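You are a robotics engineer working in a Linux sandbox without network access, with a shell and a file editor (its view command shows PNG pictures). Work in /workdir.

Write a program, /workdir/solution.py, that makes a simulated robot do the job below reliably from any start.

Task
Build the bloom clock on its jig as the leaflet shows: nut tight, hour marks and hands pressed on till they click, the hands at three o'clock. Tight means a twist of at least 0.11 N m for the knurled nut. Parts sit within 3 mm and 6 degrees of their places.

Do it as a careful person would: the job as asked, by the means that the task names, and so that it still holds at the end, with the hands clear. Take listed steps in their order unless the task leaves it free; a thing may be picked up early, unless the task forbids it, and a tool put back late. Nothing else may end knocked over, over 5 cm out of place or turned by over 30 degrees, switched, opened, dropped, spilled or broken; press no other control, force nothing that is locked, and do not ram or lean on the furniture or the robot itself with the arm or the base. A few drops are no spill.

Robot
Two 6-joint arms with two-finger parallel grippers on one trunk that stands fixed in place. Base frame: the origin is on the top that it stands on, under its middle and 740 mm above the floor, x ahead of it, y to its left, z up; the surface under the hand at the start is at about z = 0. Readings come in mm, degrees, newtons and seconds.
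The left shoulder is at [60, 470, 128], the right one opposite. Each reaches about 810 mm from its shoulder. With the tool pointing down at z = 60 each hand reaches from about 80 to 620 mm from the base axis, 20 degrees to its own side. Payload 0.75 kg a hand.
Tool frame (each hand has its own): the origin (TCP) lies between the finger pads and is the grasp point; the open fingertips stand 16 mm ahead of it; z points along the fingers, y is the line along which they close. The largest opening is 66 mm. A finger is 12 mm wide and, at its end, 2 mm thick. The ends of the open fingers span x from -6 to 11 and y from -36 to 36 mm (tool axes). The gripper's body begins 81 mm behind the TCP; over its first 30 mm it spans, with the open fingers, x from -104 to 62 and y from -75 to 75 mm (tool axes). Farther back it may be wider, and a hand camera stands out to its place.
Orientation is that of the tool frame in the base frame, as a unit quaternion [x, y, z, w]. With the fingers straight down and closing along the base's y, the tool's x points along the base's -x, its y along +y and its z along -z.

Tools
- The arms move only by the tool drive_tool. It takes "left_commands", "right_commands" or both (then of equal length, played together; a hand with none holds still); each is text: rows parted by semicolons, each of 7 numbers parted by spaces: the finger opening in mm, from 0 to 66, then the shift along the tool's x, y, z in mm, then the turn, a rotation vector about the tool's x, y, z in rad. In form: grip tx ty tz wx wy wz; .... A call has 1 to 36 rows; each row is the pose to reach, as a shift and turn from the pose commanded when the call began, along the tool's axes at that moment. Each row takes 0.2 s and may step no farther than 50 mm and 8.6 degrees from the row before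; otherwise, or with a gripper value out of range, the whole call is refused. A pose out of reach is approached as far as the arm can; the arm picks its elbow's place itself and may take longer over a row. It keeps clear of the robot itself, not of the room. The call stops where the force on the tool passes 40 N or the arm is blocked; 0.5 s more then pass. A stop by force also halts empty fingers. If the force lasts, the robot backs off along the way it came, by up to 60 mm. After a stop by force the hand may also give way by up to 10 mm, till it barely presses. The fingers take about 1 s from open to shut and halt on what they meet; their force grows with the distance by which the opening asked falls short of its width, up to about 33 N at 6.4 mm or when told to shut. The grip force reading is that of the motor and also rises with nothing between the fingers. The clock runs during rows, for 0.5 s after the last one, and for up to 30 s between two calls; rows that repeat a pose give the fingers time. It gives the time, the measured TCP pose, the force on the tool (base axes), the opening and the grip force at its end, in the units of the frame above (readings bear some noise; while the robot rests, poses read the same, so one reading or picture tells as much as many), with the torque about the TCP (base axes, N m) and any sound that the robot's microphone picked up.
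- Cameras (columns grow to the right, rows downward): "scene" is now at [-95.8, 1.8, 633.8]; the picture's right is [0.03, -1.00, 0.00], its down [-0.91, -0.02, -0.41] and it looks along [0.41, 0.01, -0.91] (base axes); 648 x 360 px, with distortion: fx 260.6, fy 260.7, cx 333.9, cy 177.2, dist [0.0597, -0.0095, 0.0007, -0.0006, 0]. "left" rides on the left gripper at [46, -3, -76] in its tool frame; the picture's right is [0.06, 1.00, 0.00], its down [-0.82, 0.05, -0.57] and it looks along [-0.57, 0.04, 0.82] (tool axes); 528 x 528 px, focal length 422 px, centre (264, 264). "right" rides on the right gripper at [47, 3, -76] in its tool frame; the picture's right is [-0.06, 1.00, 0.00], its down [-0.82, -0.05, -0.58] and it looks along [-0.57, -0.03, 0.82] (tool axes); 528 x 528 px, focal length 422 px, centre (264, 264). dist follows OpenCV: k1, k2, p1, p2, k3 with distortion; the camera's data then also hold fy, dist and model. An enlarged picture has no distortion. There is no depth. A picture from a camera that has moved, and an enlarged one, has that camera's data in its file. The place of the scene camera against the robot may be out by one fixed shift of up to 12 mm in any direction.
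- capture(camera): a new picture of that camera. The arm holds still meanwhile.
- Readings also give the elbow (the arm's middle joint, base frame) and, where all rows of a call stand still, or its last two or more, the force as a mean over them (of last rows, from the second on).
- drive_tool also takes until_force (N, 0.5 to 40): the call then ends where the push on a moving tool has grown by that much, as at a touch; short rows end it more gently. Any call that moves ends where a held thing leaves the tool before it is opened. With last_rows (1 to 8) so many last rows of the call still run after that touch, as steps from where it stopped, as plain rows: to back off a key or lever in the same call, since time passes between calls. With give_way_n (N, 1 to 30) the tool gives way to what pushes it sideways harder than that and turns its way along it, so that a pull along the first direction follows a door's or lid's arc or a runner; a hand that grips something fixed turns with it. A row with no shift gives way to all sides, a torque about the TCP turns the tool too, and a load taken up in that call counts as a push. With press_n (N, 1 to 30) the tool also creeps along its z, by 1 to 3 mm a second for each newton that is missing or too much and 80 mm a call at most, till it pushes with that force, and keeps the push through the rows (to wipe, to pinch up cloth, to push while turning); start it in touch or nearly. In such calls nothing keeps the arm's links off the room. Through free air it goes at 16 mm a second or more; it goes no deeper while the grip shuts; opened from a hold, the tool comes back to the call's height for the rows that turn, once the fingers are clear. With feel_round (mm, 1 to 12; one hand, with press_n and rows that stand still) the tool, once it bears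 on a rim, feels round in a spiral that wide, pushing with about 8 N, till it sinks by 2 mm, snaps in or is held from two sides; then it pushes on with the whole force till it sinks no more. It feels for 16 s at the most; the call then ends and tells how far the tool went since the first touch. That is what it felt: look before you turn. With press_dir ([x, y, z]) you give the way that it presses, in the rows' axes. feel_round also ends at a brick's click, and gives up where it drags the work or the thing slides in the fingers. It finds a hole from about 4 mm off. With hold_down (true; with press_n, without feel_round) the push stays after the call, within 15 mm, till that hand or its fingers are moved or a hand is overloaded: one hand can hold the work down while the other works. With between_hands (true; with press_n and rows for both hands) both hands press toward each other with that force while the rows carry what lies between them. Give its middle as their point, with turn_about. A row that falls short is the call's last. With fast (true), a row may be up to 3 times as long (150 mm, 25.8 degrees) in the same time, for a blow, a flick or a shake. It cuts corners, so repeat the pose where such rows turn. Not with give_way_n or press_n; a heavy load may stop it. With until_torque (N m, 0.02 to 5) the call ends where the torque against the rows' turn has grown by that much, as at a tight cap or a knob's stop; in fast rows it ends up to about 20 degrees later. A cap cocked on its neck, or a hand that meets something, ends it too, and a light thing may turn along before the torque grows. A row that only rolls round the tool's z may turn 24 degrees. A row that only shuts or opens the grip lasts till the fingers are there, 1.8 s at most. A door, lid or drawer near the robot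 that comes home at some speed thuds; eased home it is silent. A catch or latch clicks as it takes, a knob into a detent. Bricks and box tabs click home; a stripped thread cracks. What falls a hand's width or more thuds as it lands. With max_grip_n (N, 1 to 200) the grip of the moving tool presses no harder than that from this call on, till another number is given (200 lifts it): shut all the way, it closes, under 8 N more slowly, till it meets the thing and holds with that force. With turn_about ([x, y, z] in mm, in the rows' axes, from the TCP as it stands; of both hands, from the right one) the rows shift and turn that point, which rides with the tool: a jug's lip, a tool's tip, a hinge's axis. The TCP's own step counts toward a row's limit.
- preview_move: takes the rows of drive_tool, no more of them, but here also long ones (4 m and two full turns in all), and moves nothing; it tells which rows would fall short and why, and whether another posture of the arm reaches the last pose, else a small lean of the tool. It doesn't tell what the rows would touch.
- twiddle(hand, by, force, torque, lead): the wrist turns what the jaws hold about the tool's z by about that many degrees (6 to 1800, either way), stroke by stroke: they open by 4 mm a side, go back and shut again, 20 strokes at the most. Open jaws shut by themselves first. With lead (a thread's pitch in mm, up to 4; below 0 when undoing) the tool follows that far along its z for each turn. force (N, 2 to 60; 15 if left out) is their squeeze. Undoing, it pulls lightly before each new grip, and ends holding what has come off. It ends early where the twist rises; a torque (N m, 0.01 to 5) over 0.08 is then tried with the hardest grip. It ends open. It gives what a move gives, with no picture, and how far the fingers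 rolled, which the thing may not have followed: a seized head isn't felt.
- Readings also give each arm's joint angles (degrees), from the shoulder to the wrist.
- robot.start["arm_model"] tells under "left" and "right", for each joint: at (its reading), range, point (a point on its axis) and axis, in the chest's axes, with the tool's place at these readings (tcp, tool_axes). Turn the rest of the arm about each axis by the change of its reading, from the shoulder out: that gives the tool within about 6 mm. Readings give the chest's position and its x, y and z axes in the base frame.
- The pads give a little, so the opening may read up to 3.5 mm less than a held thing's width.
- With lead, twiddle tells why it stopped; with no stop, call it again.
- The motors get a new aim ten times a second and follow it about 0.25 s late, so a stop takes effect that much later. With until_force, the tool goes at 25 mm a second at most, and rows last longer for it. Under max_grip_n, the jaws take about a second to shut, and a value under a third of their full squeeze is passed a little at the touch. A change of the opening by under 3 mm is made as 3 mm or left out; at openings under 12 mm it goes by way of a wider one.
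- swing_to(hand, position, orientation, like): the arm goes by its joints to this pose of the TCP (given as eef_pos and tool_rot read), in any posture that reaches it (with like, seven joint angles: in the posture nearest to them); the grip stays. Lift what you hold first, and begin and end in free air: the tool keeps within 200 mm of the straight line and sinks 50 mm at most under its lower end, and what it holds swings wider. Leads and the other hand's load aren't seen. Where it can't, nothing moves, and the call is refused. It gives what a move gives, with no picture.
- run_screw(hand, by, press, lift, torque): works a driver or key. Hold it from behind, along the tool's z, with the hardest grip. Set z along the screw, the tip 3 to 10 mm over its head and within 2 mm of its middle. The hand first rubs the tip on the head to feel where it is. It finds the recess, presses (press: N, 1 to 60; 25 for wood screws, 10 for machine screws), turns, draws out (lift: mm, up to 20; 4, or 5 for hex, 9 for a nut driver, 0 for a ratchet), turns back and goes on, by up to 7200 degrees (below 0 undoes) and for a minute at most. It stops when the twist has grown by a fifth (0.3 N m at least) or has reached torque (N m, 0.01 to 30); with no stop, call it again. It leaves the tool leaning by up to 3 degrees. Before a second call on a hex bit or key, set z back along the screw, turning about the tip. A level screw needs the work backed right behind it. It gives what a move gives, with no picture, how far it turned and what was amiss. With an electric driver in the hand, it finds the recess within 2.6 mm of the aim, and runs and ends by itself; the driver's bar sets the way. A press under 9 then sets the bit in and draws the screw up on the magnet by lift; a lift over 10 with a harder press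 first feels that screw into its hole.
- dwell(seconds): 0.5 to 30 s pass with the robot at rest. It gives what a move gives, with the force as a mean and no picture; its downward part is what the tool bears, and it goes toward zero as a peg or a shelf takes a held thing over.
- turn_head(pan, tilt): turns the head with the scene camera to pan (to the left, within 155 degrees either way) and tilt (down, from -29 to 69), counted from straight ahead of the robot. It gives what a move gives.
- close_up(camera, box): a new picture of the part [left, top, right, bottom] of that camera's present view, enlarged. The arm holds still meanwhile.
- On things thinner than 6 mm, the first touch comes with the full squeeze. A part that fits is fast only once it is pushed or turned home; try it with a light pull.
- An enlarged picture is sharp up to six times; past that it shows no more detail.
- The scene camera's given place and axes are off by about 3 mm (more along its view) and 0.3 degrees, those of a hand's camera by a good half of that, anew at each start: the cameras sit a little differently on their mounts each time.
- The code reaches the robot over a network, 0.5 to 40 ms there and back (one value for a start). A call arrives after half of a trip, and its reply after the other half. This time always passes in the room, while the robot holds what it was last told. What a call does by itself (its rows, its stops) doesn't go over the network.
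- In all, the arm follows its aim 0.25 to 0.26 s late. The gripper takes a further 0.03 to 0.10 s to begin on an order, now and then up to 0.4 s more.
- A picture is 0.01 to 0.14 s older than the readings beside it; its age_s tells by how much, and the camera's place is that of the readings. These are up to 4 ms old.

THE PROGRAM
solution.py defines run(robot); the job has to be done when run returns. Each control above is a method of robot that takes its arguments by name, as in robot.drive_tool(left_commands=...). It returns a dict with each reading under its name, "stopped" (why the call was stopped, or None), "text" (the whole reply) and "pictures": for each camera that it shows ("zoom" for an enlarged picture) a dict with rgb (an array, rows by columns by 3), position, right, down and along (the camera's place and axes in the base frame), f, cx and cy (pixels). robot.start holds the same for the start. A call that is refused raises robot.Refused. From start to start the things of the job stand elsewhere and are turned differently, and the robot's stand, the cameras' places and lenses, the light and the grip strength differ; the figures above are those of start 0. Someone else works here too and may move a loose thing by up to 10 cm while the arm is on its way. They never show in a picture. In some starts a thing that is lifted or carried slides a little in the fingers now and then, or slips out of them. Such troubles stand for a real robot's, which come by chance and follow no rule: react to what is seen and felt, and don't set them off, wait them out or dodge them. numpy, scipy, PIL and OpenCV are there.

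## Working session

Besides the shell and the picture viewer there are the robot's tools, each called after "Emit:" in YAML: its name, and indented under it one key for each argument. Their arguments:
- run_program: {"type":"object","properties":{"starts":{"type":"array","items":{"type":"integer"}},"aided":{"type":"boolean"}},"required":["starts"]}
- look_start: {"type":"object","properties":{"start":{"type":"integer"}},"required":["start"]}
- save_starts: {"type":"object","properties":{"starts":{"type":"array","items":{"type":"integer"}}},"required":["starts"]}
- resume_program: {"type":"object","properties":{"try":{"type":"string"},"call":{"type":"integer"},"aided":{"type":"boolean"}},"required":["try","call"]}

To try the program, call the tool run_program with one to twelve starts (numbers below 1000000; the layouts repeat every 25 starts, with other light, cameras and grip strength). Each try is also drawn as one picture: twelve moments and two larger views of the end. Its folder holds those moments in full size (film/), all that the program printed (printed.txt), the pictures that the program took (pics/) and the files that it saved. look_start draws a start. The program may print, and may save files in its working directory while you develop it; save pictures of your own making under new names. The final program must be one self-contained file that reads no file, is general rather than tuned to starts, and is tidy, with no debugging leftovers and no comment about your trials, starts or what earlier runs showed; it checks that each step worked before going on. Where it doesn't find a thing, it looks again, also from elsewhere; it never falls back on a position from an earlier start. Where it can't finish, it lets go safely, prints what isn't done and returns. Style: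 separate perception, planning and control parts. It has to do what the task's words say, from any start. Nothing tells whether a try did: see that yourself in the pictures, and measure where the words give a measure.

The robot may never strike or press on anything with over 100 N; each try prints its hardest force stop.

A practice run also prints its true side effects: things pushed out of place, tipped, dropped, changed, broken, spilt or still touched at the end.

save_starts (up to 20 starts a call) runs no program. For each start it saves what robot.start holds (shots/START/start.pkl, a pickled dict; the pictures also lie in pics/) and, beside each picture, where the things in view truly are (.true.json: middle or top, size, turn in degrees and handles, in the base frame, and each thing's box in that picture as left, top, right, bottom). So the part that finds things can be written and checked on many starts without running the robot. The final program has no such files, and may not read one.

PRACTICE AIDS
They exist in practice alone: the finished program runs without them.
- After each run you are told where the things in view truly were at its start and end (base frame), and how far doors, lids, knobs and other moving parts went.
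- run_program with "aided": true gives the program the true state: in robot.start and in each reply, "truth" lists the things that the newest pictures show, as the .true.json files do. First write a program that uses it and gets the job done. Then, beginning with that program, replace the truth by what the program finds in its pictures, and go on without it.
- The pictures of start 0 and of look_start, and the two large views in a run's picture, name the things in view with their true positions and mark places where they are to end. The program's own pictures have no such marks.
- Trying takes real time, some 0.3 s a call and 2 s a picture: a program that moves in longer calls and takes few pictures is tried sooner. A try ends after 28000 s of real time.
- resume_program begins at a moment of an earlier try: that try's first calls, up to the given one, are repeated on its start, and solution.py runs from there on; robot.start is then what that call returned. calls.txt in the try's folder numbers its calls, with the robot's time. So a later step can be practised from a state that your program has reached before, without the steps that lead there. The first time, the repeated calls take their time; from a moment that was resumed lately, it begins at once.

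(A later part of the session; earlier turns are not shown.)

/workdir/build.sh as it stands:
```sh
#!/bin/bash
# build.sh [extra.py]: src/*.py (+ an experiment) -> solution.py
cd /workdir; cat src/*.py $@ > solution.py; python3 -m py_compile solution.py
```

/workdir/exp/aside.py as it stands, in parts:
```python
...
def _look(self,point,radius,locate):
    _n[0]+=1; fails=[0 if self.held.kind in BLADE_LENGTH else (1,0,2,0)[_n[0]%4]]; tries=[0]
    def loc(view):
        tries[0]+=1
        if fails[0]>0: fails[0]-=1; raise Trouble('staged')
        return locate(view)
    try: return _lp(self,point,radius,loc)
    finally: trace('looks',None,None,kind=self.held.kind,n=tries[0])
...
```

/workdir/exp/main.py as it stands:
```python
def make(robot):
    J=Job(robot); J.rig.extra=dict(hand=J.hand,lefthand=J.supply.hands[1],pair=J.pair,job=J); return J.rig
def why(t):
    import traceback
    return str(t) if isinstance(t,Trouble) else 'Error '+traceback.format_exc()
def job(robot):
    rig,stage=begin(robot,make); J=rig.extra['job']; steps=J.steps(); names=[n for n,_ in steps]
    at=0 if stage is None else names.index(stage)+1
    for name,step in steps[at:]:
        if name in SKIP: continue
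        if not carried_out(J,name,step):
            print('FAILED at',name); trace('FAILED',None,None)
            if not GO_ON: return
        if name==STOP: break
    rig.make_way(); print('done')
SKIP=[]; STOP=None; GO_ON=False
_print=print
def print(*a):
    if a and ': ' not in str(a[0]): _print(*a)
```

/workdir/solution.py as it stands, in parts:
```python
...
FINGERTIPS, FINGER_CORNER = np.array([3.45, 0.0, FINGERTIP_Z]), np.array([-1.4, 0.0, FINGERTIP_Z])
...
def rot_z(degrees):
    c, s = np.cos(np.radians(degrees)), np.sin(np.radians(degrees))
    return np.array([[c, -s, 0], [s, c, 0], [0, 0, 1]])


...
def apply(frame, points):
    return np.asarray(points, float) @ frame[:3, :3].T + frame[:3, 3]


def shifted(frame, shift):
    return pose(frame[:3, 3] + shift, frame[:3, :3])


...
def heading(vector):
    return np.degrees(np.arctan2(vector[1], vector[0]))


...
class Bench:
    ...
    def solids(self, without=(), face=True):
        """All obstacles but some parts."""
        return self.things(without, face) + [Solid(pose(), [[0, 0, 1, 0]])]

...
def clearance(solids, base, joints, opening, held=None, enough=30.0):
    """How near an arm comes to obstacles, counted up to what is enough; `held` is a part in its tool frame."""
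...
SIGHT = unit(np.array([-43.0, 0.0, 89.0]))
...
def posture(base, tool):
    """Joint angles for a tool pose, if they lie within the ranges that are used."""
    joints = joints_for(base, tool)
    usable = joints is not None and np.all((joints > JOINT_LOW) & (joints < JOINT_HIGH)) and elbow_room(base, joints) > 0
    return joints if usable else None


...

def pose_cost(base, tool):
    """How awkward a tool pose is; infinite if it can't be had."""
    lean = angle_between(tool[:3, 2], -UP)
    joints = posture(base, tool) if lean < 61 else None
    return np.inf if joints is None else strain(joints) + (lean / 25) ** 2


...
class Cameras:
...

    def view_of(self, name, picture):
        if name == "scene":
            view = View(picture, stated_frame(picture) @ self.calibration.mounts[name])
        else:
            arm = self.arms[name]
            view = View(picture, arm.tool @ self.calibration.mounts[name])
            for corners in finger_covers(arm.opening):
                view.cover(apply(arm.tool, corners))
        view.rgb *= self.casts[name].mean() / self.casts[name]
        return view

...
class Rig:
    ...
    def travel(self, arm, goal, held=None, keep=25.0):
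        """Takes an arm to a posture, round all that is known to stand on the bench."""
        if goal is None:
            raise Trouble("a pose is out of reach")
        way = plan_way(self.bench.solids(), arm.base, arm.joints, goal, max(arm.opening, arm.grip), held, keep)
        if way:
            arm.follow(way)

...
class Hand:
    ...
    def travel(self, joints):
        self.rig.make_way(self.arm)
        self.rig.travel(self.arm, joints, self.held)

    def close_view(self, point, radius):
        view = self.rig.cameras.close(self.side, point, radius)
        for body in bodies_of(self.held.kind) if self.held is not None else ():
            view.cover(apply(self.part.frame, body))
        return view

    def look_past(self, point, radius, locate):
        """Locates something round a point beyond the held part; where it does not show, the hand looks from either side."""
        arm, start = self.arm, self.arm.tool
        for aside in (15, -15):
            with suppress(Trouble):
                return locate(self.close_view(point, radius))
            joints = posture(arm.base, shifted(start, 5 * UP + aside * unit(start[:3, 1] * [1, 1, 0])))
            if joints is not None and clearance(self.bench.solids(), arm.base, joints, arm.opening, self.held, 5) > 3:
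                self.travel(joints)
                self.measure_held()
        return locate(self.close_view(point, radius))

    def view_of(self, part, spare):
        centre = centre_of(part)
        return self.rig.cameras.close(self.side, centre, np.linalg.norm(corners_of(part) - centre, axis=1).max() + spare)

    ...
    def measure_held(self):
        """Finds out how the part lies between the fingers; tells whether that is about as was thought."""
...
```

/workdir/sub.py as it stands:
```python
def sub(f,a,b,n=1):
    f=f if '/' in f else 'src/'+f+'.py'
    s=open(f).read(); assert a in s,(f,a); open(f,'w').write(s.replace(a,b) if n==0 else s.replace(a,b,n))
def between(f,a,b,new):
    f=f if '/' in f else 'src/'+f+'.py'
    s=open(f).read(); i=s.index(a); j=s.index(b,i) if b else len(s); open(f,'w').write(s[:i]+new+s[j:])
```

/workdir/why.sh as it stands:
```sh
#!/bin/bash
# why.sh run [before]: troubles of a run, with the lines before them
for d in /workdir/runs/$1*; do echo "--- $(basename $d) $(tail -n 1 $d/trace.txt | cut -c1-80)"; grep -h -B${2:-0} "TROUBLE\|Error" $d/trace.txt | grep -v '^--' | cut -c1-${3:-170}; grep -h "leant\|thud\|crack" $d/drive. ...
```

View /workdir/runs/070_start145/film.png

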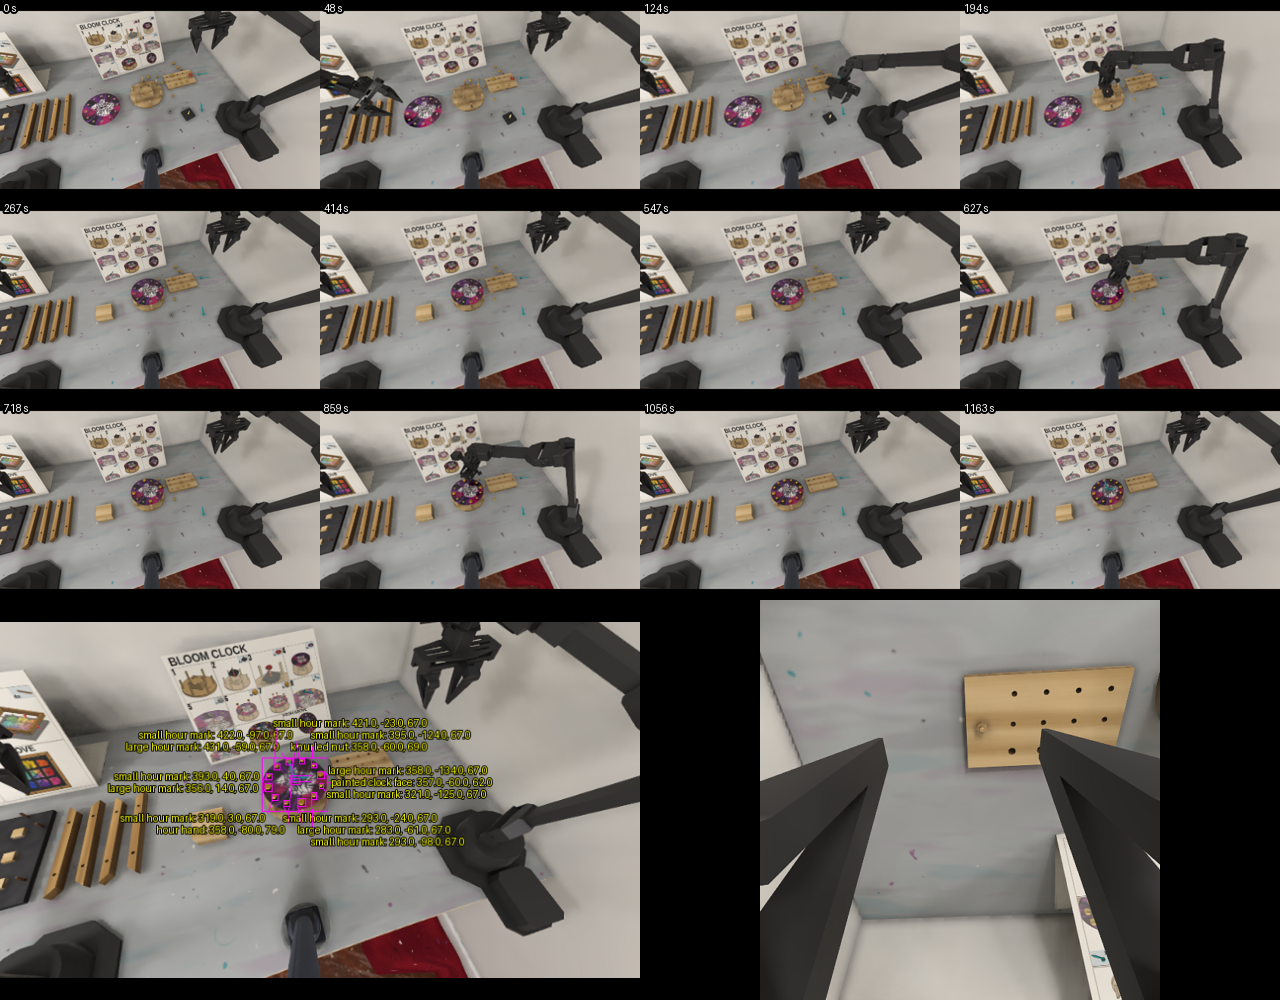

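```bash
cd /workdir; python3 - <<'EOF'
from PIL import Image
import glob
ims=[Image.open(f'runs/070_start145/pics/{n}_zoom.png').convert('RGB') for n in (1003,1005)]
W=sum(i.width for i in ims); H=max(i.height for i in ims)
s=Image.new('RGB',(W,H)); x=0
for i in ims: s.paste(i,(x,0)); x+=i.width
s.save('tmp/end145.png'); print(s.size)
EOF
grep -n "close_up" runs/070_start157/calls.txt | tail -60 | awk '{printf "%s(%s) ", $1, $2}'; echo; ls runs/070_start157/pics | grep png | sort -n | tail -50 | tr '\n' ' '
```

```text
838:838(1054.8) 839:839(1054.9) 840:840(1054.9) 841:841(1055.0) 842:842(1055.0) 843:843(1055.0) 844:844(1055.1) 845:845(1055.1) 846:846(1055.2) 847:847(1055.2) 850:850(1060.0) 856:856(1064.8) 861:861(1071.6) 864:864(1082.1) 865:865(1082.2) 867:867(1083.8) 868:868(1083.9) 870:870(1086.8) 871:871(1086.9) 873:873(1089.3) 875:875(1091.5) 876:876(1091.6) 878:878(1093.2) 879:879(1093.3) 881:881(1096.2) 882:882(1096.2) 884:884(1098.7) 886:886(1103.0) 887:887(1103.1) 889:889(1104.8) 890:890(1104.9) 892:892(1107.8) 893:893(1107.9) 895:895(1110.2) 897:897(1112.2) 898:898(1112.2) 900:900(1113.8) 901:901(1113.9) 915:915(1131.7) 921:921(1145.2) 922:922(1145.2) 923:923(1145.3) 924:924(1145.3) 925:925(1145.3) 926:926(1145.4) 927:927(1145.4) 928:928(1145.5) 929:929(1145.5) 930:930(1145.6) 931:931(1145.6) 932:932(1145.7) 933:933(1145.7) 934:934(1145.8) 937:937(1149.4) 940:940(1152.6) 947:947(1161.6) 949:949(1168.7) 950:950(1168.8) 958:958(1178.7) 963:963(1189.9) 
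899_zoom.png 904_zoom.png 907_zoom.png 908_zoom.png 910_zoom.png 911_zoom.png 913_zoom.png 914_zoom.png 916_zoom.png 918_zoom.png 919_zoom.png 921_zoom.png 922_zoom.png 924_zoom.png 925_zoom.png 927_zoom.png 929_zoom.png 930_zoom.png 932_zoom.png 933_zoom.png 935_zoom.png 936_zoom.png 939_zoom.png 941_zoom.png 942_zoom.png 944_zoom.png 945_zoom.png 959_zoom.png 964_scene.png 965_zoom.png 966_zoom.png 967_zoom.png 968_zoom.png 969_zoom.png 970_zoom.png 971_zoom.png 972_zoom.png 973_zoom.png 974_zoom.png 975_zoom.png 976_zoom.png 977_zoom.png 978_zoom.png 981_zoom.png 984_zoom.png 991_zoom.png 993_zoom.png 994_zoom.png 1002_zoom.png 1007_zoom.png Traceback (most recent call last):
  File "<stdin>", line 3, in <module>
    fp = builtins.open(filename, "rb")
FileNotFoundError: [Errno 2] No such file or directory: 'runs/070_start145/pics/1003_zoom.png'
```

View /workdir/tmp/end145.png

```text
The path /workdir/tmp/end145.png does not exist. Please provide a valid path.
```

```bash
cd /workdir; cat > tmp/montage.py <<'EOF'
import sys
from PIL import Image, ImageDraw
out,size,cols=sys.argv[1],int(sys.argv[2]),int(sys.argv[3]); fs=sys.argv[4:]
rows=(len(fs)+cols-1)//cols; s=Image.new('RGB',(size*cols,size*rows))
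for k,f in enumerate(fs):
    i=Image.open(f).convert('RGB'); i.thumbnail((size,size)); 
    if max(i.size)<size: r=size/max(i.size); i=i.resize((int(i.width*r),int(i.height*r)))
    ImageDraw.Draw(i).text((4,4),f.split('/')[-3][-3:]+' '+f.split('/')[-1][:-4],fill=(255,255,0)); s.paste(i,(k%cols*size,k//cols*size))
s.save(out)
EOF
python3 tmp/montage.py tmp/end145.png 450 2 $(ls runs/070_start145/pics/*_zoom.png | sort -t/ -k4 -n | tail -2)
python3 tmp/montage.py tmp/s157.png 250 6 $(for n in 904 907 908 910 911 913 914 916 918 919 921 922 924 925 927 929 930 932 933 935 936 939 941 942 944 945 959; do echo runs/070_start157/pics/${n}_zoom.png; done)
```

```text
(no output)
```

View /workdir/tmp/end145.png

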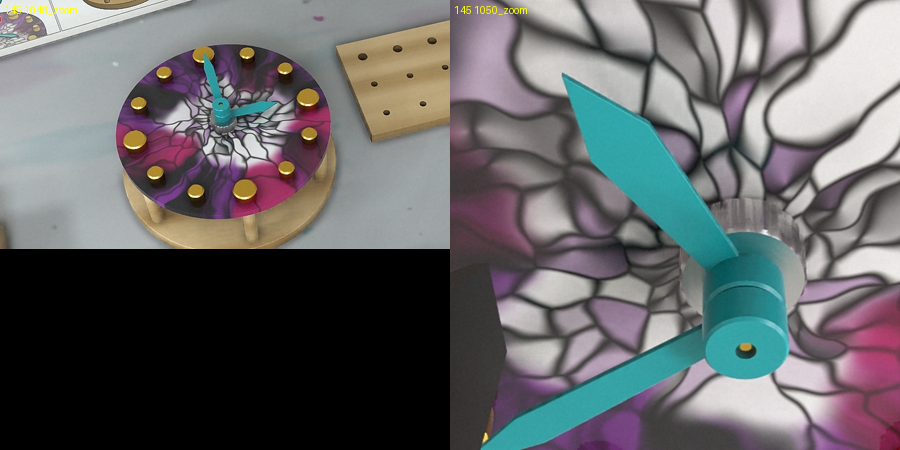

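View /workdir/tmp/s157.png

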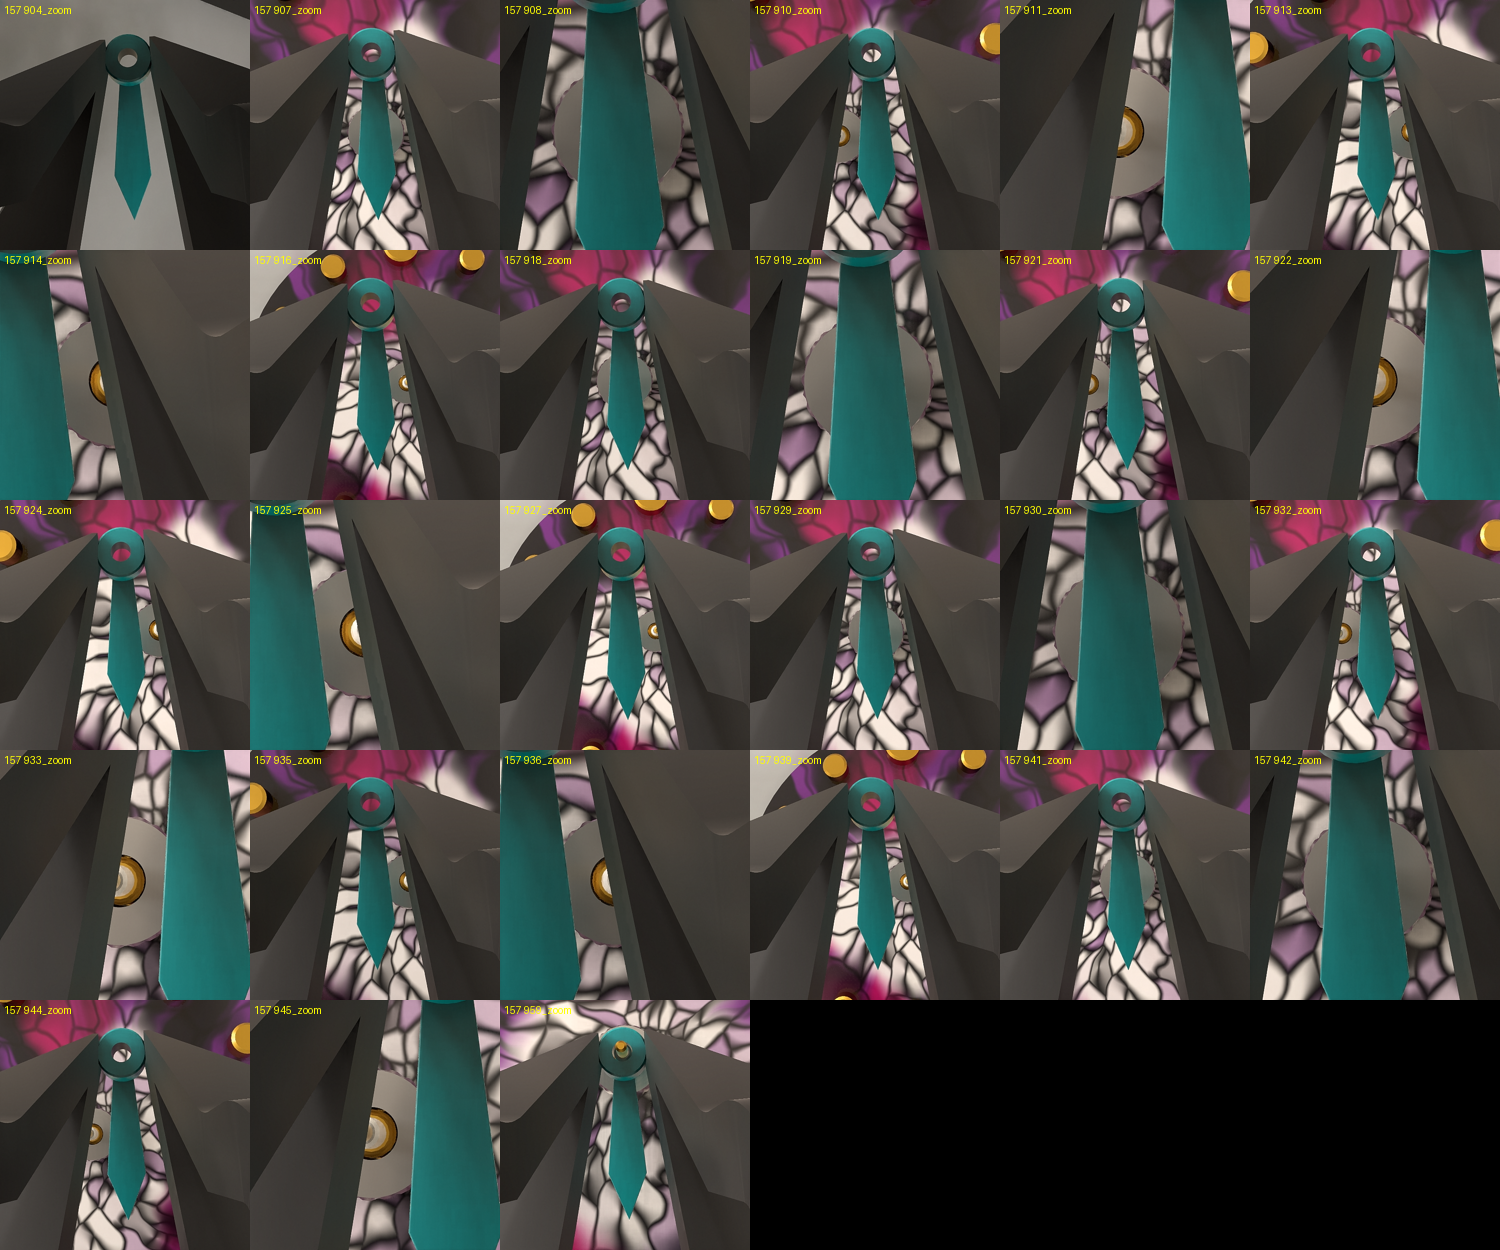

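```bash
cd /workdir; cat > tmp/ed.py <<'EOF'
from sub import *
sub('l_transfer','''def pose_cost(base, tool):
''','''def peeks(tool, point):
    """Poses near this one from which the hand's camera sees a point past the fingertips, from one side and from the other."""
    past = tool[:3, :3] @ np.cross([0, 1, 0], SIGHT)
    lacking = max(24 - (point - apply(tool, FINGERTIPS)) @ past, 0)
    return [shifted(tool, rot_z(heading(tool[:3, 0])) @ [-lacking, aside, 5]) for aside in (10, -10)]


def pose_cost(base, tool):
''')
between('q_hand','    def look_past(','    def view_of(','''    def look_past(self, point, radius, locate):
        """Locates something round a point beyond the held part; where it does not show, the hand looks from elsewhere."""
        arm = self.arm
        for tool in peeks(arm.tool, point):
            with suppress(Trouble):
                return locate(self.close_view(point, radius))
            joints = posture(arm.base, tool)
            if joints is not None and clearance(self.bench.solids(), arm.base, joints, arm.opening, self.held, 5) > 3:
                self.travel(joints)
                self.measure_held()
        return locate(self.close_view(point, radius))

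''')
EOF
PYTHONPATH=. python3 tmp/ed.py; sed -i 's/fails=\[0 if self.held.kind in BLADE_LENGTH else (1,0,2,0)\[_n\[0\]%4\]\]/fails=[(0 if self.held.kind=="hour hand" else 1) if self.held.kind in BLADE_LENGTH else (2,1,1,0)[_n[0]%4]]/' exp/aside.py; cat exp/aside.py; ./build.sh exp/trace.py exp/main.py exp/aside.py
```

```text
_sc=sight_cost
def sight_cost(kind,spin):
    return _sc(kind,spin) if kind not in BLADE_LENGTH else 0 if spin==0 else _sc(kind,spin)+6
_lp=Hand.look_past; _n=[0]
def _look(self,point,radius,locate):
    _n[0]+=1; fails=[(0 if self.held.kind=="hour hand" else 1) if self.held.kind in BLADE_LENGTH else (2,1,1,0)[_n[0]%4]]; tries=[0]
    def loc(view):
        tries[0]+=1
        if fails[0]>0: fails[0]-=1; raise Trouble('staged')
        return locate(view)
    try: return _lp(self,point,radius,loc)
    finally: trace('looks',None,None,kind=self.held.kind,n=tries[0])
Hand.look_past=_look
```

Emit:
run_program:
  starts: [157,132,146,150]

```text
start 157: the program ran to its end; ended at 1312 s after 1069 calls; force stops 0; side effects: none; picture: runs/071_start157/film.png
truly, at the start (base frame, mm): clock movement middle [488.0, -173.0, 25.0], turned -78.0 degrees; rubber washer middle [403.0, -407.0, 23.0], turned -90.0 degrees; painted clock face middle [346.0, 81.0, 48.0], turned -92.0 degrees; knurled nut middle [175.0, -279.0, 5.0], turned -37.0 degrees; large hour mark middle [506.0, -285.0, 7.0], turned -97.0 degrees; small hour mark middle [367.0, -261.0, 14.0], turned -90.0 degrees; small hour mark middle [295.0, -239.0, 7.0], turned 34.0 degrees; large hour mark middle [272.0, -196.0, 7.0], turned 148.0 degrees; small hour mark middle [318.0, -275.0, 7.0], turned -171.0 degrees; small hour mark middle [200.0, -427.0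, 7.0], turned -81.0 degrees; large hour mark middle [468.0, -320.0, 8.0], turned 40.0 degrees; small hour mark middle [336.0, -213.0, 7.0], turned 109.0 degrees; small hour mark middle [403.0, -297.0, 14.0], turned -90.0 degrees; large hour mark middle [495.0, -359.0, 7.0], turned -16.0 degrees; small hour mark middle [251.0, -284.0, 7.0], turned 45.0 degrees; small hour mark middle [403.0, -369.0, 14.0], turned -90.0 degrees
truly, at the end (base frame, mm): painted clock face middle [358.0, -111.0, 62.0], turned -90.0 degrees; knurled nut middle [359.0, -111.0, 69.0], turned -55.0 degrees; large hour mark middle [284.0, -111.0, 67.0], turned -66.0 degrees; small hour mark middle [422.0, -73.0, 67.0], turned -120.0 degrees; small hour mark middle [422.0, -147.0, 67.0], turned 33.0 degrees; large hour mark middle [358.0, -185.0, 67.0], turned 148.0 degrees; small hour mark middle [395.0, -46.0, 67.0], turned -31.0 degrees; small hour mark middle [321.0, -175.0, 67.0], turned -52.0 degrees; large hour mark middle [358.0, -37.0, 67.0], turned 107.0 degrees; small hour mark middle [395.0, -174.0, 67.0], turned -101.0 degrees; small hour mark middle [321.0, -47.0, 67.0], turned -60.0 degrees; large hour mark middle [432.0, -110.0, 67.0], turned 15.0 degrees; small hour mark middle [294.0, -74.0, 67.0], turned 59.0 degrees; small hour mark middle [294.0, -148.0, 67.0], turned -45.0 degrees; hour hand middle [358.0, -131.0, 79.0], turned -91.0 degrees; minute hand middle [388.0, -111.0, 87.0], turned -90.0 degrees
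done

start 132: the program ran to its end; ended at 1250 s after 1049 calls; force stops 0; side effects: none; picture: runs/071_start132/film.png
truly, at the start (base frame, mm): clock movement middle [488.0, -173.0, 25.0], turned -78.0 degrees; rubber washer middle [403.0, -407.0, 23.0], turned -90.0 degrees; painted clock face middle [346.0, 81.0, 48.0], turned -92.0 degrees; knurled nut middle [175.0, -279.0, 5.0], turned -37.0 degrees; large hour mark middle [506.0, -285.0, 7.0], turned -97.0 degrees; small hour mark middle [367.0, -261.0, 14.0], turned -90.0 degrees; small hour mark middle [295.0, -239.0, 7.0], turned 34.0 degrees; large hour mark middle [272.0, -196.0, 7.0], turned 148.0 degrees; small hour mark middle [318.0, -275.0, 7.0], turned -171.0 degrees; small hour mark middle [200.0, -427.0, 7.0], turned -81.0 degrees; large hour mark middle [468.0, -320.0, 8.0], turned 40.0 degrees; small hour mark middle [336.0, -213.0, 7.0], turned 109.0 degrees; small hour mark middle [403.0, -297.0, 14.0], turned -90.0 degrees; large hour mark middle [495.0, -359.0, 7.0], turned -16.0 degrees; small hour mark middle [251.0, -284.0, 7.0], turned 45.0 degrees; small hour mark middle [403.0, -369.0, 14.0], turned -90.0 degrees
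truly, at the end (base frame, mm): painted clock face middle [358.0, -111.0, 62.0], turned -89.0 degrees; knurled nut middle [357.0, -111.0, 69.0], turned -54.0 degrees; large hour mark middle [432.0, -109.0, 67.0], turned -66.0 degrees; small hour mark middle [396.0, -174.0, 67.0], turned -74.0 degrees; small hour mark middle [320.0, -47.0, 67.0], turned 50.0 degrees; large hour mark middle [284.0, -112.0, 67.0], turned 163.0 degrees; small hour mark middle [394.0, -46.0, 67.0], turned 146.0 degrees; small hour mark middle [295.0, -149.0, 67.0], turned -35.0 degrees; large hour mark middle [357.0, -37.0, 67.0], turned 108.0 degrees; small hour mark middle [322.0, -175.0, 67.0], turned -100.0 degrees; small hour mark middle [423.0, -146.0, 67.0], turned -74.0 degrees; large hour mark middle [359.0, -185.0, 67.0], turned 15.0 degrees; small hour mark middle [421.0, -72.0, 67.0], turned 122.0 degrees; small hour mark middle [293.0, -75.0, 67.0], turned -45.0 degrees; hour hand middle [358.0, -131.0, 79.0], turned -90.0 degrees; minute hand middle [387.0, -110.0, 87.0], turned -90.0 degrees
done

start 146: the program ran to its end; ended at 1399 s after 1116 calls; force stops 0; side effects: none; picture: runs/071_start146/film.png
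truly, at the start (base frame, mm): clock movement middle [120.0, -124.0, 25.0], turned 122.0 degrees; rubber washer middle [353.0, -357.0, 23.0], turned -90.0 degrees; painted clock face middle [292.0, 134.0, 48.0], turned -90.0 degrees; knurled nut middle [122.0, -241.0, 5.0], turned 144.0 degrees; large hour mark middle [417.0, -198.0, 8.0], turned -1.0 degrees; small hour mark middle [317.0, -211.0, 14.0], turned -90.0 degrees; small hour mark middle [277.0, -280.0, 7.0], turned 43.0 degrees; large hour mark middle [261.0, -216.0, 7.0], turned 20.0 degrees; small hour mark middle [238.0, -369.0, 7.0], turned -99.0 degrees; small hour mark middle [317.0, -319.0, 14.0], turned -90.0 degrees; large hour mark middle [417.0, -144.0, 7.0], turned 117.0 degrees; small hour mark middle [324.0, -161.0, 7.0], turned -128.0 degrees; small hour mark middle [353.0, -247.0, 14.0], turned -90.0 degrees; large hour mark middle [389.0, -319.0, 14.0], turned -90.0 degrees; small hour mark middle [318.0, -283.0, 14.0], turned -137.0 degrees; small hour mark middle [461.0, -190.0, 7.0], turned 100.0 degrees
truly, at the end (base frame, mm): painted clock face middle [309.0, -60.0, 62.0], turned -90.0 degrees; knurled nut middle [309.0, -60.0, 69.0], turned 122.0 degrees; large hour mark middle [309.0, 14.0, 67.0], turned 74.0 degrees; small hour mark middle [245.0, -97.0, 67.0], turned -75.0 degrees; small hour mark middle [373.0, -97.0, 67.0], turned 57.0 degrees; large hour mark middle [235.0, -60.0, 67.0], turned 35.0 degrees; small hour mark middle [272.0, 4.0, 67.0], turned -69.0 degrees; small hour mark middle [245.0, -23.0, 67.0], turned -46.0 degrees; large hour mark middle [383.0, -60.0, 67.0], turned 174.0 degrees; small hour mark middle [373.0, -23.0, 67.0], turned 59.0 degrees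; small hour mark middle [272.0, -124.0, 67.0], turned -63.0 degrees; large hour mark middle [309.0, -134.0, 67.0], turned -59.0 degrees; small hour mark middle [346.0, -124.0, 67.0], turned -124.0 degrees; small hour mark middle [346.0, 4.0, 67.0], turned 160.0 degrees; hour hand middle [309.0, -80.0, 79.0], turned -89.0 degrees; minute hand middle [338.0, -60.0, 87.0], turned -89.0 degrees
done

start 150: the program ran to its end; ended at 1233 s after 1062 calls; force stops 0; side effects: none; picture: runs/071_start150/film.png
truly, at the start (base frame, mm): clock movement middle [197.0, -165.0, 25.0], turned 7.0 degrees; rubber washer middle [353.0, -357.0, 23.0], turned -90.0 degrees; painted clock face middle [250.0, 177.0, 48.0], turned -124.0 degrees; knurled nut middle [252.0, -284.0, 5.0], turned -14.0 degrees; large hour mark middle [427.0, -141.0, 7.0], turned -92.0 degrees; small hour mark middle [310.0, -161.0, 7.0], turned 172.0 degrees; small hour mark middle [233.0, -239.0, 7.0], turned -153.0 degrees; large hour mark middle [454.0, -228.0, 7.0], turned -1.0 degrees; small hour mark middle [317.0, -283.0, 14.0], turned -90.0 degrees; small hour mark middle [269.0, -338.0, 7.0], turned -66.0 degrees; large hour mark middle [494.0, -352.0, 7.0], turned 22.0 degrees; small hour mark middle [272.0, -184.0, 7.0], turned 124.0 degrees; small hour mark middle [353.0, -247.0, 14.0], turned -90.0 degrees; large hour mark middle [389.0, -319.0, 14.0], turned -90.0 degrees; small hour mark middle [353.0, -283.0, 14.0], turned -90.0 degrees; small hour mark middle [466.0, -282.0, 7.0], turned -144.0 degrees
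truly, at the end (base frame, mm): painted clock face middle [309.0, -60.0, 62.0], turned -91.0 degrees; knurled nut middle [309.0, -60.0, 69.0], turned -4.0 degrees; large hour mark middle [310.0, 14.0, 67.0], turned -108.0 degrees; small hour mark middle [347.0, 3.0, 67.0], turned 26.0 degrees; small hour mark middle [273.0, 4.0, 67.0], turned 143.0 degrees; large hour mark middle [383.0, -61.0, 67.0], turned 13.0 degrees; small hour mark middle [346.0, -125.0, 67.0], turned -76.0 degrees; small hour mark middle [374.0, -24.0, 67.0], turned -112.0 degrees; large hour mark middle [235.0, -59.0, 67.0], turned 111.0 degrees; small hour mark middle [373.0, -98.0, 67.0], turned 120.0 degrees; small hour mark middle [245.0, -97.0, 67.0], turned -76.0 degrees; large hour mark middle [308.0, -134.0, 67.0], turned -60.0 degrees; small hour mark middle [272.0, -124.0, 67.0], turned -61.0 degrees; small hour mark middle [246.0, -23.0, 67.0], turned -130.0 degrees; hour hand middle [308.0, -80.0, 79.0], turned -91.0 degrees; minute hand middle [338.0, -60.0, 87.0], turned -91.0 degrees
done
```

```bash
cd /workdir; ./why.sh 071 2; for d in runs/071*; do echo $d; grep -h "looks" $d/trace.txt | sed 's/.*kind=//;s/ mark//;s/ n=/:/;s/\.0//' | tr '\n' ' '; echo; grep -h "shaft" $d/trace.txt | cut -c1-200 | sed 's/tilt.*d=/d=/'; echo "taps: $(grep -c ' tap ' $d/trace.txt) pushes: $(grep -c ' push ' $d/trace.txt) sunk: $(grep -c ' sunk ' $d/trace.txt) twist: $(grep ' twist ' $d/trace.txt | tail -1 | cut -c1-100)"; done; for d in runs/069*; do echo "069 taps: $(grep -c ' tap ' $d/trace.txt) pushes: $(grep -c ' push ' $d/trace.txt) sunk: $(grep -c ' sunk ' $d/trace.txt)"; done
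```

```text
--- 071_start132 == checkpoint looking the clock over call 1049 t=1249.6
--- 071_start146 == checkpoint looking the clock over call 1116 t=1398.5
781.7 r n=7 [ 208.85 -385.74   95.24] 0.0  ['the right upper arm leant on something, up to 9 N']
786.9 r n=19 [ 237.58 -402.43   97.23] 0.0  ['the right upper arm leant on something, up to 15 N']
--- 071_start150 == checkpoint looking the clock over call 1062 t=1232.8
 40 t=265 examine nut [ 255.65 -281.71    0.  ] tilt 0.0 [(0.98, 'nu', 0), (0.0, 'nu', 180), ('free', 0.98, 1.0, (1.3))] d=[0.61 0.65 0.  ] [0. 0. 0.]
 41 t=266 hover NONE nut [ 255.65 -281.71    0.  ] [(0.0, 'nu', 0)] lean=0.08 pitch=0.0
 42 t=266 TROUBLE why=the nut is no longer where it was
--- 071_start157 == checkpoint looking the clock over call 1069 t=1312.3
163 t=810 examine small mark [ 317.67 -274.97    0.  ] tilt 0.0 [(0.96, 'sm', 0), (0.49, 'sm', 86), (0.49, 'sm', 86), (0.55, 'sm', 102), ('free', 0.96, 0.96, (-0.2))] d=[
164 t=813 hover NONE small mark [ 317.67 -274.97    0.  ] [0.0, np.float32(0.0)] lean=0.15 pitch=0.0
165 t=813 TROUBLE why=the small mark is no longer where it was
runs/071_start132
washer:2 nut:2 large:1 large:3 large:2 large:2 small:1 small:3 small:2 small:2 small:1 small:3 small:2 small:2 hour hand:2 minute hand:2 
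 20 t=198 shaft movement [ 356.14 -109.87   40.  ] d=[ 0.22 -0.13  0.  ] [0. 0. 0.] share=1.0
 30 t=227 shaft movement [ 355.89 -110.19   40.  ] d=[-0.25 -0.32  0.  ] [0. 0. 0.] share=0.89
 50 t=310 shaft movement [ 356.56 -110.38   40.  ] d=[ 0.42 -0.51  0.  ] [0. 0. 0.] share=0.96
277 t=1169 shaft movement [ 358.11 -109.25   40.  ] d=[0. 0. 0.] [0. 0. 0.] share=0.0
279 t=1172 shaft movement [ 356.46 -111.21   40.  ] d=[-1.65 -1.97  0.  ] [0. 0. 0.] share=0.95
296 t=1226 shaft movement [ 356.1  -110.39   40.  ] d=[-0.36  0.82  0.  ] [0. 0. 0.] share=0.86
taps: 0 pushes: 15 sunk: 25 twist:  96 t=526 twist q=-88.95 tq=[ 0.29 -0.35  0.23]
runs/071_start146
washer:2 nut:2 large:1 large:3 large:2 large:2 small:1 small:3 small:2 small:2 small:1 small:3 small:2 small:2 hour hand:1 minute hand:2 
 21 t=235 shaft movement [304.6  -58.97  40.  ] d=[0.23 0.06 0.  ] [0. 0. 0.] share=0.89
 31 t=260 shaft movement [303.79 -59.25  40.  ] d=[-0.81 -0.28  0.  ] [0. 0. 0.] share=0.92
 46 t=330 shaft movement [303.95 -59.21  40.  ] d=[-0.65 -0.23  0.  ] [0. 0. 0.] share=0.96
278 t=1304 shaft movement [304.85 -58.25  40.  ] d=[-0.37 -0.49  0.  ] [0. 0. 0.] share=0.95
296 t=1372 shaft movement [305.45 -58.17  40.  ] d=[0.61 0.08 0.  ] [0. 0. 0.] share=1.0
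taps: 0 pushes: 16 sunk: 30 twist:  78 t=554 twist q=-76.49 tq=[ 0.12 -0.25  0.26]
runs/071_start150
washer:2 nut:2 large:1 large:3 large:2 large:2 small:1 small:3 small:2 small:2 small:1 small:3 small:2 small:2 hour hand:1 minute hand:2 
 20 t=182 shaft movement [309.01 -57.66  40.  ] d=[-0.01  0.18  0.  ] [0. 0. 0.] share=1.0
 31 t=208 shaft movement [308.6  -57.49  40.  ] d=[-0.4   0.17  0.  ] [0. 0. 0.] share=0.85
 51 t=296 shaft movement [309.56 -57.19  40.  ] d=[0.55 0.47 0.  ] [0. 0. 0.] share=0.96
273 t=1149 shaft movement [309.66 -57.39  40.  ] d=[-0.38  0.18  0.  ] [0. 0. 0.] share=0.97
292 t=1200 shaft movement [309.88 -56.97  40.  ] d=[0.22 0.42 0.  ] [0. 0. 0.] share=0.86
taps: 0 pushes: 17 sunk: 26 twist:  83 t=476 twist q=-70.07 tq=[ 0.33 -0.24  0.23]
runs/071_start157
washer:2 nut:2 large:1 large:3 large:2 large:2 small:1 small:3 small:2 small:2 small:1 small:3 small:2 small:2 hour hand:2 minute hand:2 
 20 t=202 shaft movement [ 357.08 -109.4    40.  ] d=[ 0.07 -0.03  0.  ] [0. 0. 0.] share=0.96
 32 t=234 shaft movement [ 356.66 -109.94   40.  ] d=[-0.42 -0.53  0.  ] [0. 0. 0.] share=0.91
 47 t=303 shaft movement [ 357.06 -110.09   40.  ] d=[-0.01 -0.68  0.  ] [0. 0. 0.] share=0.97
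284 t=1223 shaft movement [ 356.63 -109.06   40.  ] d=[0. 0. 0.] [0. 0. 0.] share=0.0
286 t=1226 shaft movement [ 357.41 -109.22   40.  ] d=[ 0.78 -0.16  0.  ] [0. 0. 0.] share=0.94
303 t=1283 shaft movement [ 357.41 -109.57   40.  ] d=[ 0.   -0.35  0.  ] [0. 0. 0.] share=0.86
taps: 1 pushes: 17 sunk: 27 twist:  85 t=497 twist q=-86.1 tq=[ 0.27 -0.29  0.24]
069 taps: 0 pushes: 19 sunk: 26
069 taps: 0 pushes: 16 sunk: 32
069 taps: 0 pushes: 15 sunk: 32
069 taps: 0 pushes: 15 sunk: 28
```

```bash
cd /workdir; awk '$1>765 && $1<800' runs/071_start146/drive.txt | cut -c1-230; grep "t=7[6-9][0-9]" runs/071_start146/trace.txt | cut -c1-170; sed -n 1,58p src/l_plan.py; grep -n "WALL\|wall" src/*.py; grep -l leant runs/*/drive.txt; ls runs | sed 's/_.*//' | uniq -c
```

```text
765.2 r n=15 [ 295.05 -374.29  298.95] q=[ 21.1 -17.7  94.9   0.3 102.8  20.9] F=[0.9 1.2 0.7] op=27.6 gf=0.1  
768.9 r n=10 [ 322.09 -263.54  104.81] q=[ 37.4   0.6 113.6   0.3  65.8   7.1] F=[-0.4 -0.5 -0.1] op=49.7 gf=0.1  
771.5 r n=7 [ 290.82 -234.53  104.19] q=[ 44.7  -0.1 114.6   0.3  65.5  -0.4] F=[-3.  -2.3 -3.3] op=49.7 gf=0.1  
774.1 r n=7 [ 285.82 -298.02  103.62] q=[ 36.3  -8.2 123.9   0.4  64.1   5.9] F=[ 1.9  2.6 -2. ] op=49.7 gf=0.0  
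776.3 r n=5 [ 286.04 -334.23  103.7 ] q=[ 30.  -11.8 127.6   0.4  64.1  -0.3] F=[4.4 3.3 1.6] op=49.7 gf=0.0  
779.1 r n=7 [ 251.93 -303.48   97.29] q=[ 39.8 -13.3 130.3   0.4  62.8  -5.3] F=[-0.1 -0.6 -1.2] op=49.7 gf=0.0  
781.7 r n=7 [ 208.85 -385.74   95.24] q=[ 28.2 -29.5 143.8   0.2  66.5  -1.8] F=[ 9.8  5.4 -2.2] op=49.7 gf=0.0  ['the right upper arm leant on something, up to 9 N']
786.9 r n=19 [ 237.58 -402.43   97.23] q=[ 19.8 -25.9 141.    0.3  65.1 -70.2] F=[0.  2.5 0.9] op=49.7 gf=0.0  ['the right upper arm leant on something, up to 15 N']
790.9 r n=11 [ 296.78 -186.02   97.22] q=[ 49.3   7.4 106.3   0.4  66.5   4.2] F=[-0.6 -1.4 -1.4] op=49.7 gf=0.1  
795.0 r n=14 [ 431.36 -205.9    96.65] q=[34.8 23.  83.3  0.3 74.   4.8] F=[-2.8 -1.3 -1.2] op=49.7 gf=0.1  
798.9 r n=13 [ 463.07 -222.24   97.43] q=[ 31.   26.   78.4   0.3  75.4 -59. ] F=[10.7  5.4  3.3] op=49.7 gf=0.0  
== checkpoint large mark 3 call 546 t=761.6
125 t=765 survey n=[8. 0. 0. 0. 1. 1. 0.] board=[ 351.6  -281.61    0.41]
126 t=769 examine small mark [ 351.04 -245.76    7.  ] tilt 0.0 [(0.57, 'sm', 101), (0.96, 'sm', 0), (0.52, 'sm', 87), (0.51, 'sm', 101), ('free', 0.96, 0.97, (-0.7))] d=
127 t=772 examine small mark [ 315.17 -209.68    7.  ] tilt 0.0 [(0.54, 'sm', 99), (0.51, 'sm', 100), (0.94, 'sm', 0), (0.51, 'sm', 101), ('free', 0.94, 0.94, (-0.4))] d=
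128 t=774 examine small mark [ 315.8  -281.39    7.  ] tilt 0.0 [(0.57, 'sm', 101), (0.54, 'sm', 88), (0.96, 'sm', 0), (0.53, 'sm', 101), ('free', 0.96, 0.97, (-1.0))] d=
129 t=776 examine small mark [ 315.6  -317.77    7.  ] tilt 0.0 [(0.51, 'sm', 97), (0.46, 'sm', 97), (0.96, 'sm', 0), (0.49, 'sm', 87), ('free', 0.96, 0.96, (-1.0))] d=[0
130 t=779 examine small mark [ 275.01 -278.59    0.  ] tilt 0.0 [(0.58, 'sm', 100), (0.96, 'sm', 0), (0.6, 'sm', 86), (0.51, 'sm', 100), ('free', 0.96, 0.96, (0.3))] d=[-
131 t=782 examine NONE small mark [ 237.69 -368.15    0.  ] [(0.43, 'sm', 98), (0.46, 'sm', 96), (0.38, 'sm', 98), (0.54, 'sm', 87), ('free', 0.54, 0.6, (0.9))]
132 t=787 examine small mark [ 236.88 -367.92    0.  ] tilt 0.0 [(0.48, 'sm', 100), (0.53, 'sm', 100), (0.9, 'sm', 0), (0.48, 'sm', 101), ('free', 0.9, 0.9, (-0.2))] d=[-
133 t=791 examine small mark [ 315.64 -155.59    6.5 ] tilt 89.9 [(0.97, 'sm', 88), (0.88, 'sm', 90), (0.0, 'sm', 46), (0.0, 'sm', 46), ('free', 0.88, 0.88, (-1.4))] d=[-
134 t=795 examine NONE small mark [ 461.98 -188.27    0.  ] [(0.48, 'sm', 98), (0.48, 'sm', 101), (0.54, 'sm', 86), (0.0, 'sm', 89), ('free', 0.54, 0.53, (1.1))]
135 t=799 examine small mark [ 458.94 -187.08    0.  ] tilt 0.0 [(0.54, 'sm', 99), (1.0, 'sm', 0), (0.51, 'sm', 86), (0.39, 'sm', 85), ('free', 1.0, 1.0, (0.2))] d=[-3.04


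# ======================================================================================
# Planning: postures, ways and looks
# ======================================================================================

# About where a hand's camera is in the tool frame, and the way from there to the fingertips.
EYE = np.mean(list(CAMERA_PLACE.values()), 0)
SIGHT = unit(np.array([-43.0, 0.0, 89.0]))


def elbow_room(base, joints):
    """How much farther the back of the elbow may go toward the wall."""
    return apply(base, rot_z(joints[0]) @ rot_y(joints[1]) @ (UPPER_ARM * UP))[1] - ELBOW_LEAST_Y


def posture(base, tool):
    """Joint angles for a tool pose, if they lie within the ranges that are used."""
    joints = joints_for(base, tool)
    usable = joints is not None and np.all((joints > JOINT_LOW) & (joints < JOINT_HIGH)) and elbow_room(base, joints) > 0
    return joints if usable else None


def strain(joints):
    """How awkward a posture is."""
    return max(0, 75 - joints[2]) / 8 + (joints[3] / 60) ** 2 + max(0, 45 - joints[4]) / 12 + (joints[5] / 110) ** 2


def by_cost(options, extra):
    """Of (cost, option) pairs, those that are possible, in the order of their cost once extra(option) is added."""
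    queue = [(cost, index, False, option) for index, (cost, option) in enumerate(options)]
    heapify(queue)
    while queue and queue[0][0] < np.inf:
        cost, index, whole, option = heappop(queue)
        if whole:
            yield cost, option
        else:
            heappush(queue, (cost + extra(option), index, True, option))


def cheapest(options):
    return next(options, (np.inf, None))


def park_posture(base):
    """Where an arm waits, out of the scene camera's way."""
    return posture(base, pose(base[:3, 3] * [1, 0.8, 0] + [240, 0, 300], TOOL_DOWN))


def raised(base, joints, height):
    """A posture lifted till the TCP is at least this high, and drawn in or out as far as that needs."""
    tool = tool_pose(base, joints)
    inward = -rot_z(joints[0])[:, 0]
    for pull in sorted(range(-200, 200, 20), key=abs):
        result = posture(base, shifted(tool, max(0, height - tool[2, 3]) * UP + pull * inward))
        if result is not None:
            return result
    return joints
src/b_dims.py:13:# The back of the right elbow has to stay on this side of the wall.
src/b_dims.py:38:# The jig is screwed to the bench. In its frame: the wall, and the next work place with the corner of its leaflet.
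src/b_dims.py:39:WALL_Y, NEIGHBOUR_Y, NEIGHBOUR_LEAFLET = -541.0, 400.0, np.array([165.0, 455.0, 0.0])
src/k_bench.py:136:            solids += [Solid(self.jig, [[0, 1, 0, WALL_Y]], margin=10),
src/l_plan.py:13:    """How much farther the back of the elbow may go toward the wall."""
runs/035_start0/drive.txt
runs/071_start146/drive.txt
      1 002
      1 003
      1 005
      1 006
      4 007
      3 008
      1 009
      1 010
      2 011
      2 012
      1 013
      1 014
      6 015
      2 016
      8 017
      3 018
      2 019
      3 020
      3 021
      1 022
      1 023
      1 024
      1 025
      1 026
      1 027
      1 028
      1 029
      1 030
      1 031
      1 032
      1 033
      1 034
      1 035
      4 036
      1 037
      8 038
      1 039
      1 040
      1 041
      1 042
      8 043
      6 044
      2 045
     12 046
     12 047
      1 048
      1 049
     12 050
      1 051
      1 052
      1 053
     12 054
      6 055
     12 056
      1 057
      1 058
      1 059
      1 060
     12 061
      1 062
      1 063
      2 064
     12 065
      1 066
      2 067
     12 068
      4 069
     12 070
      4 071
```

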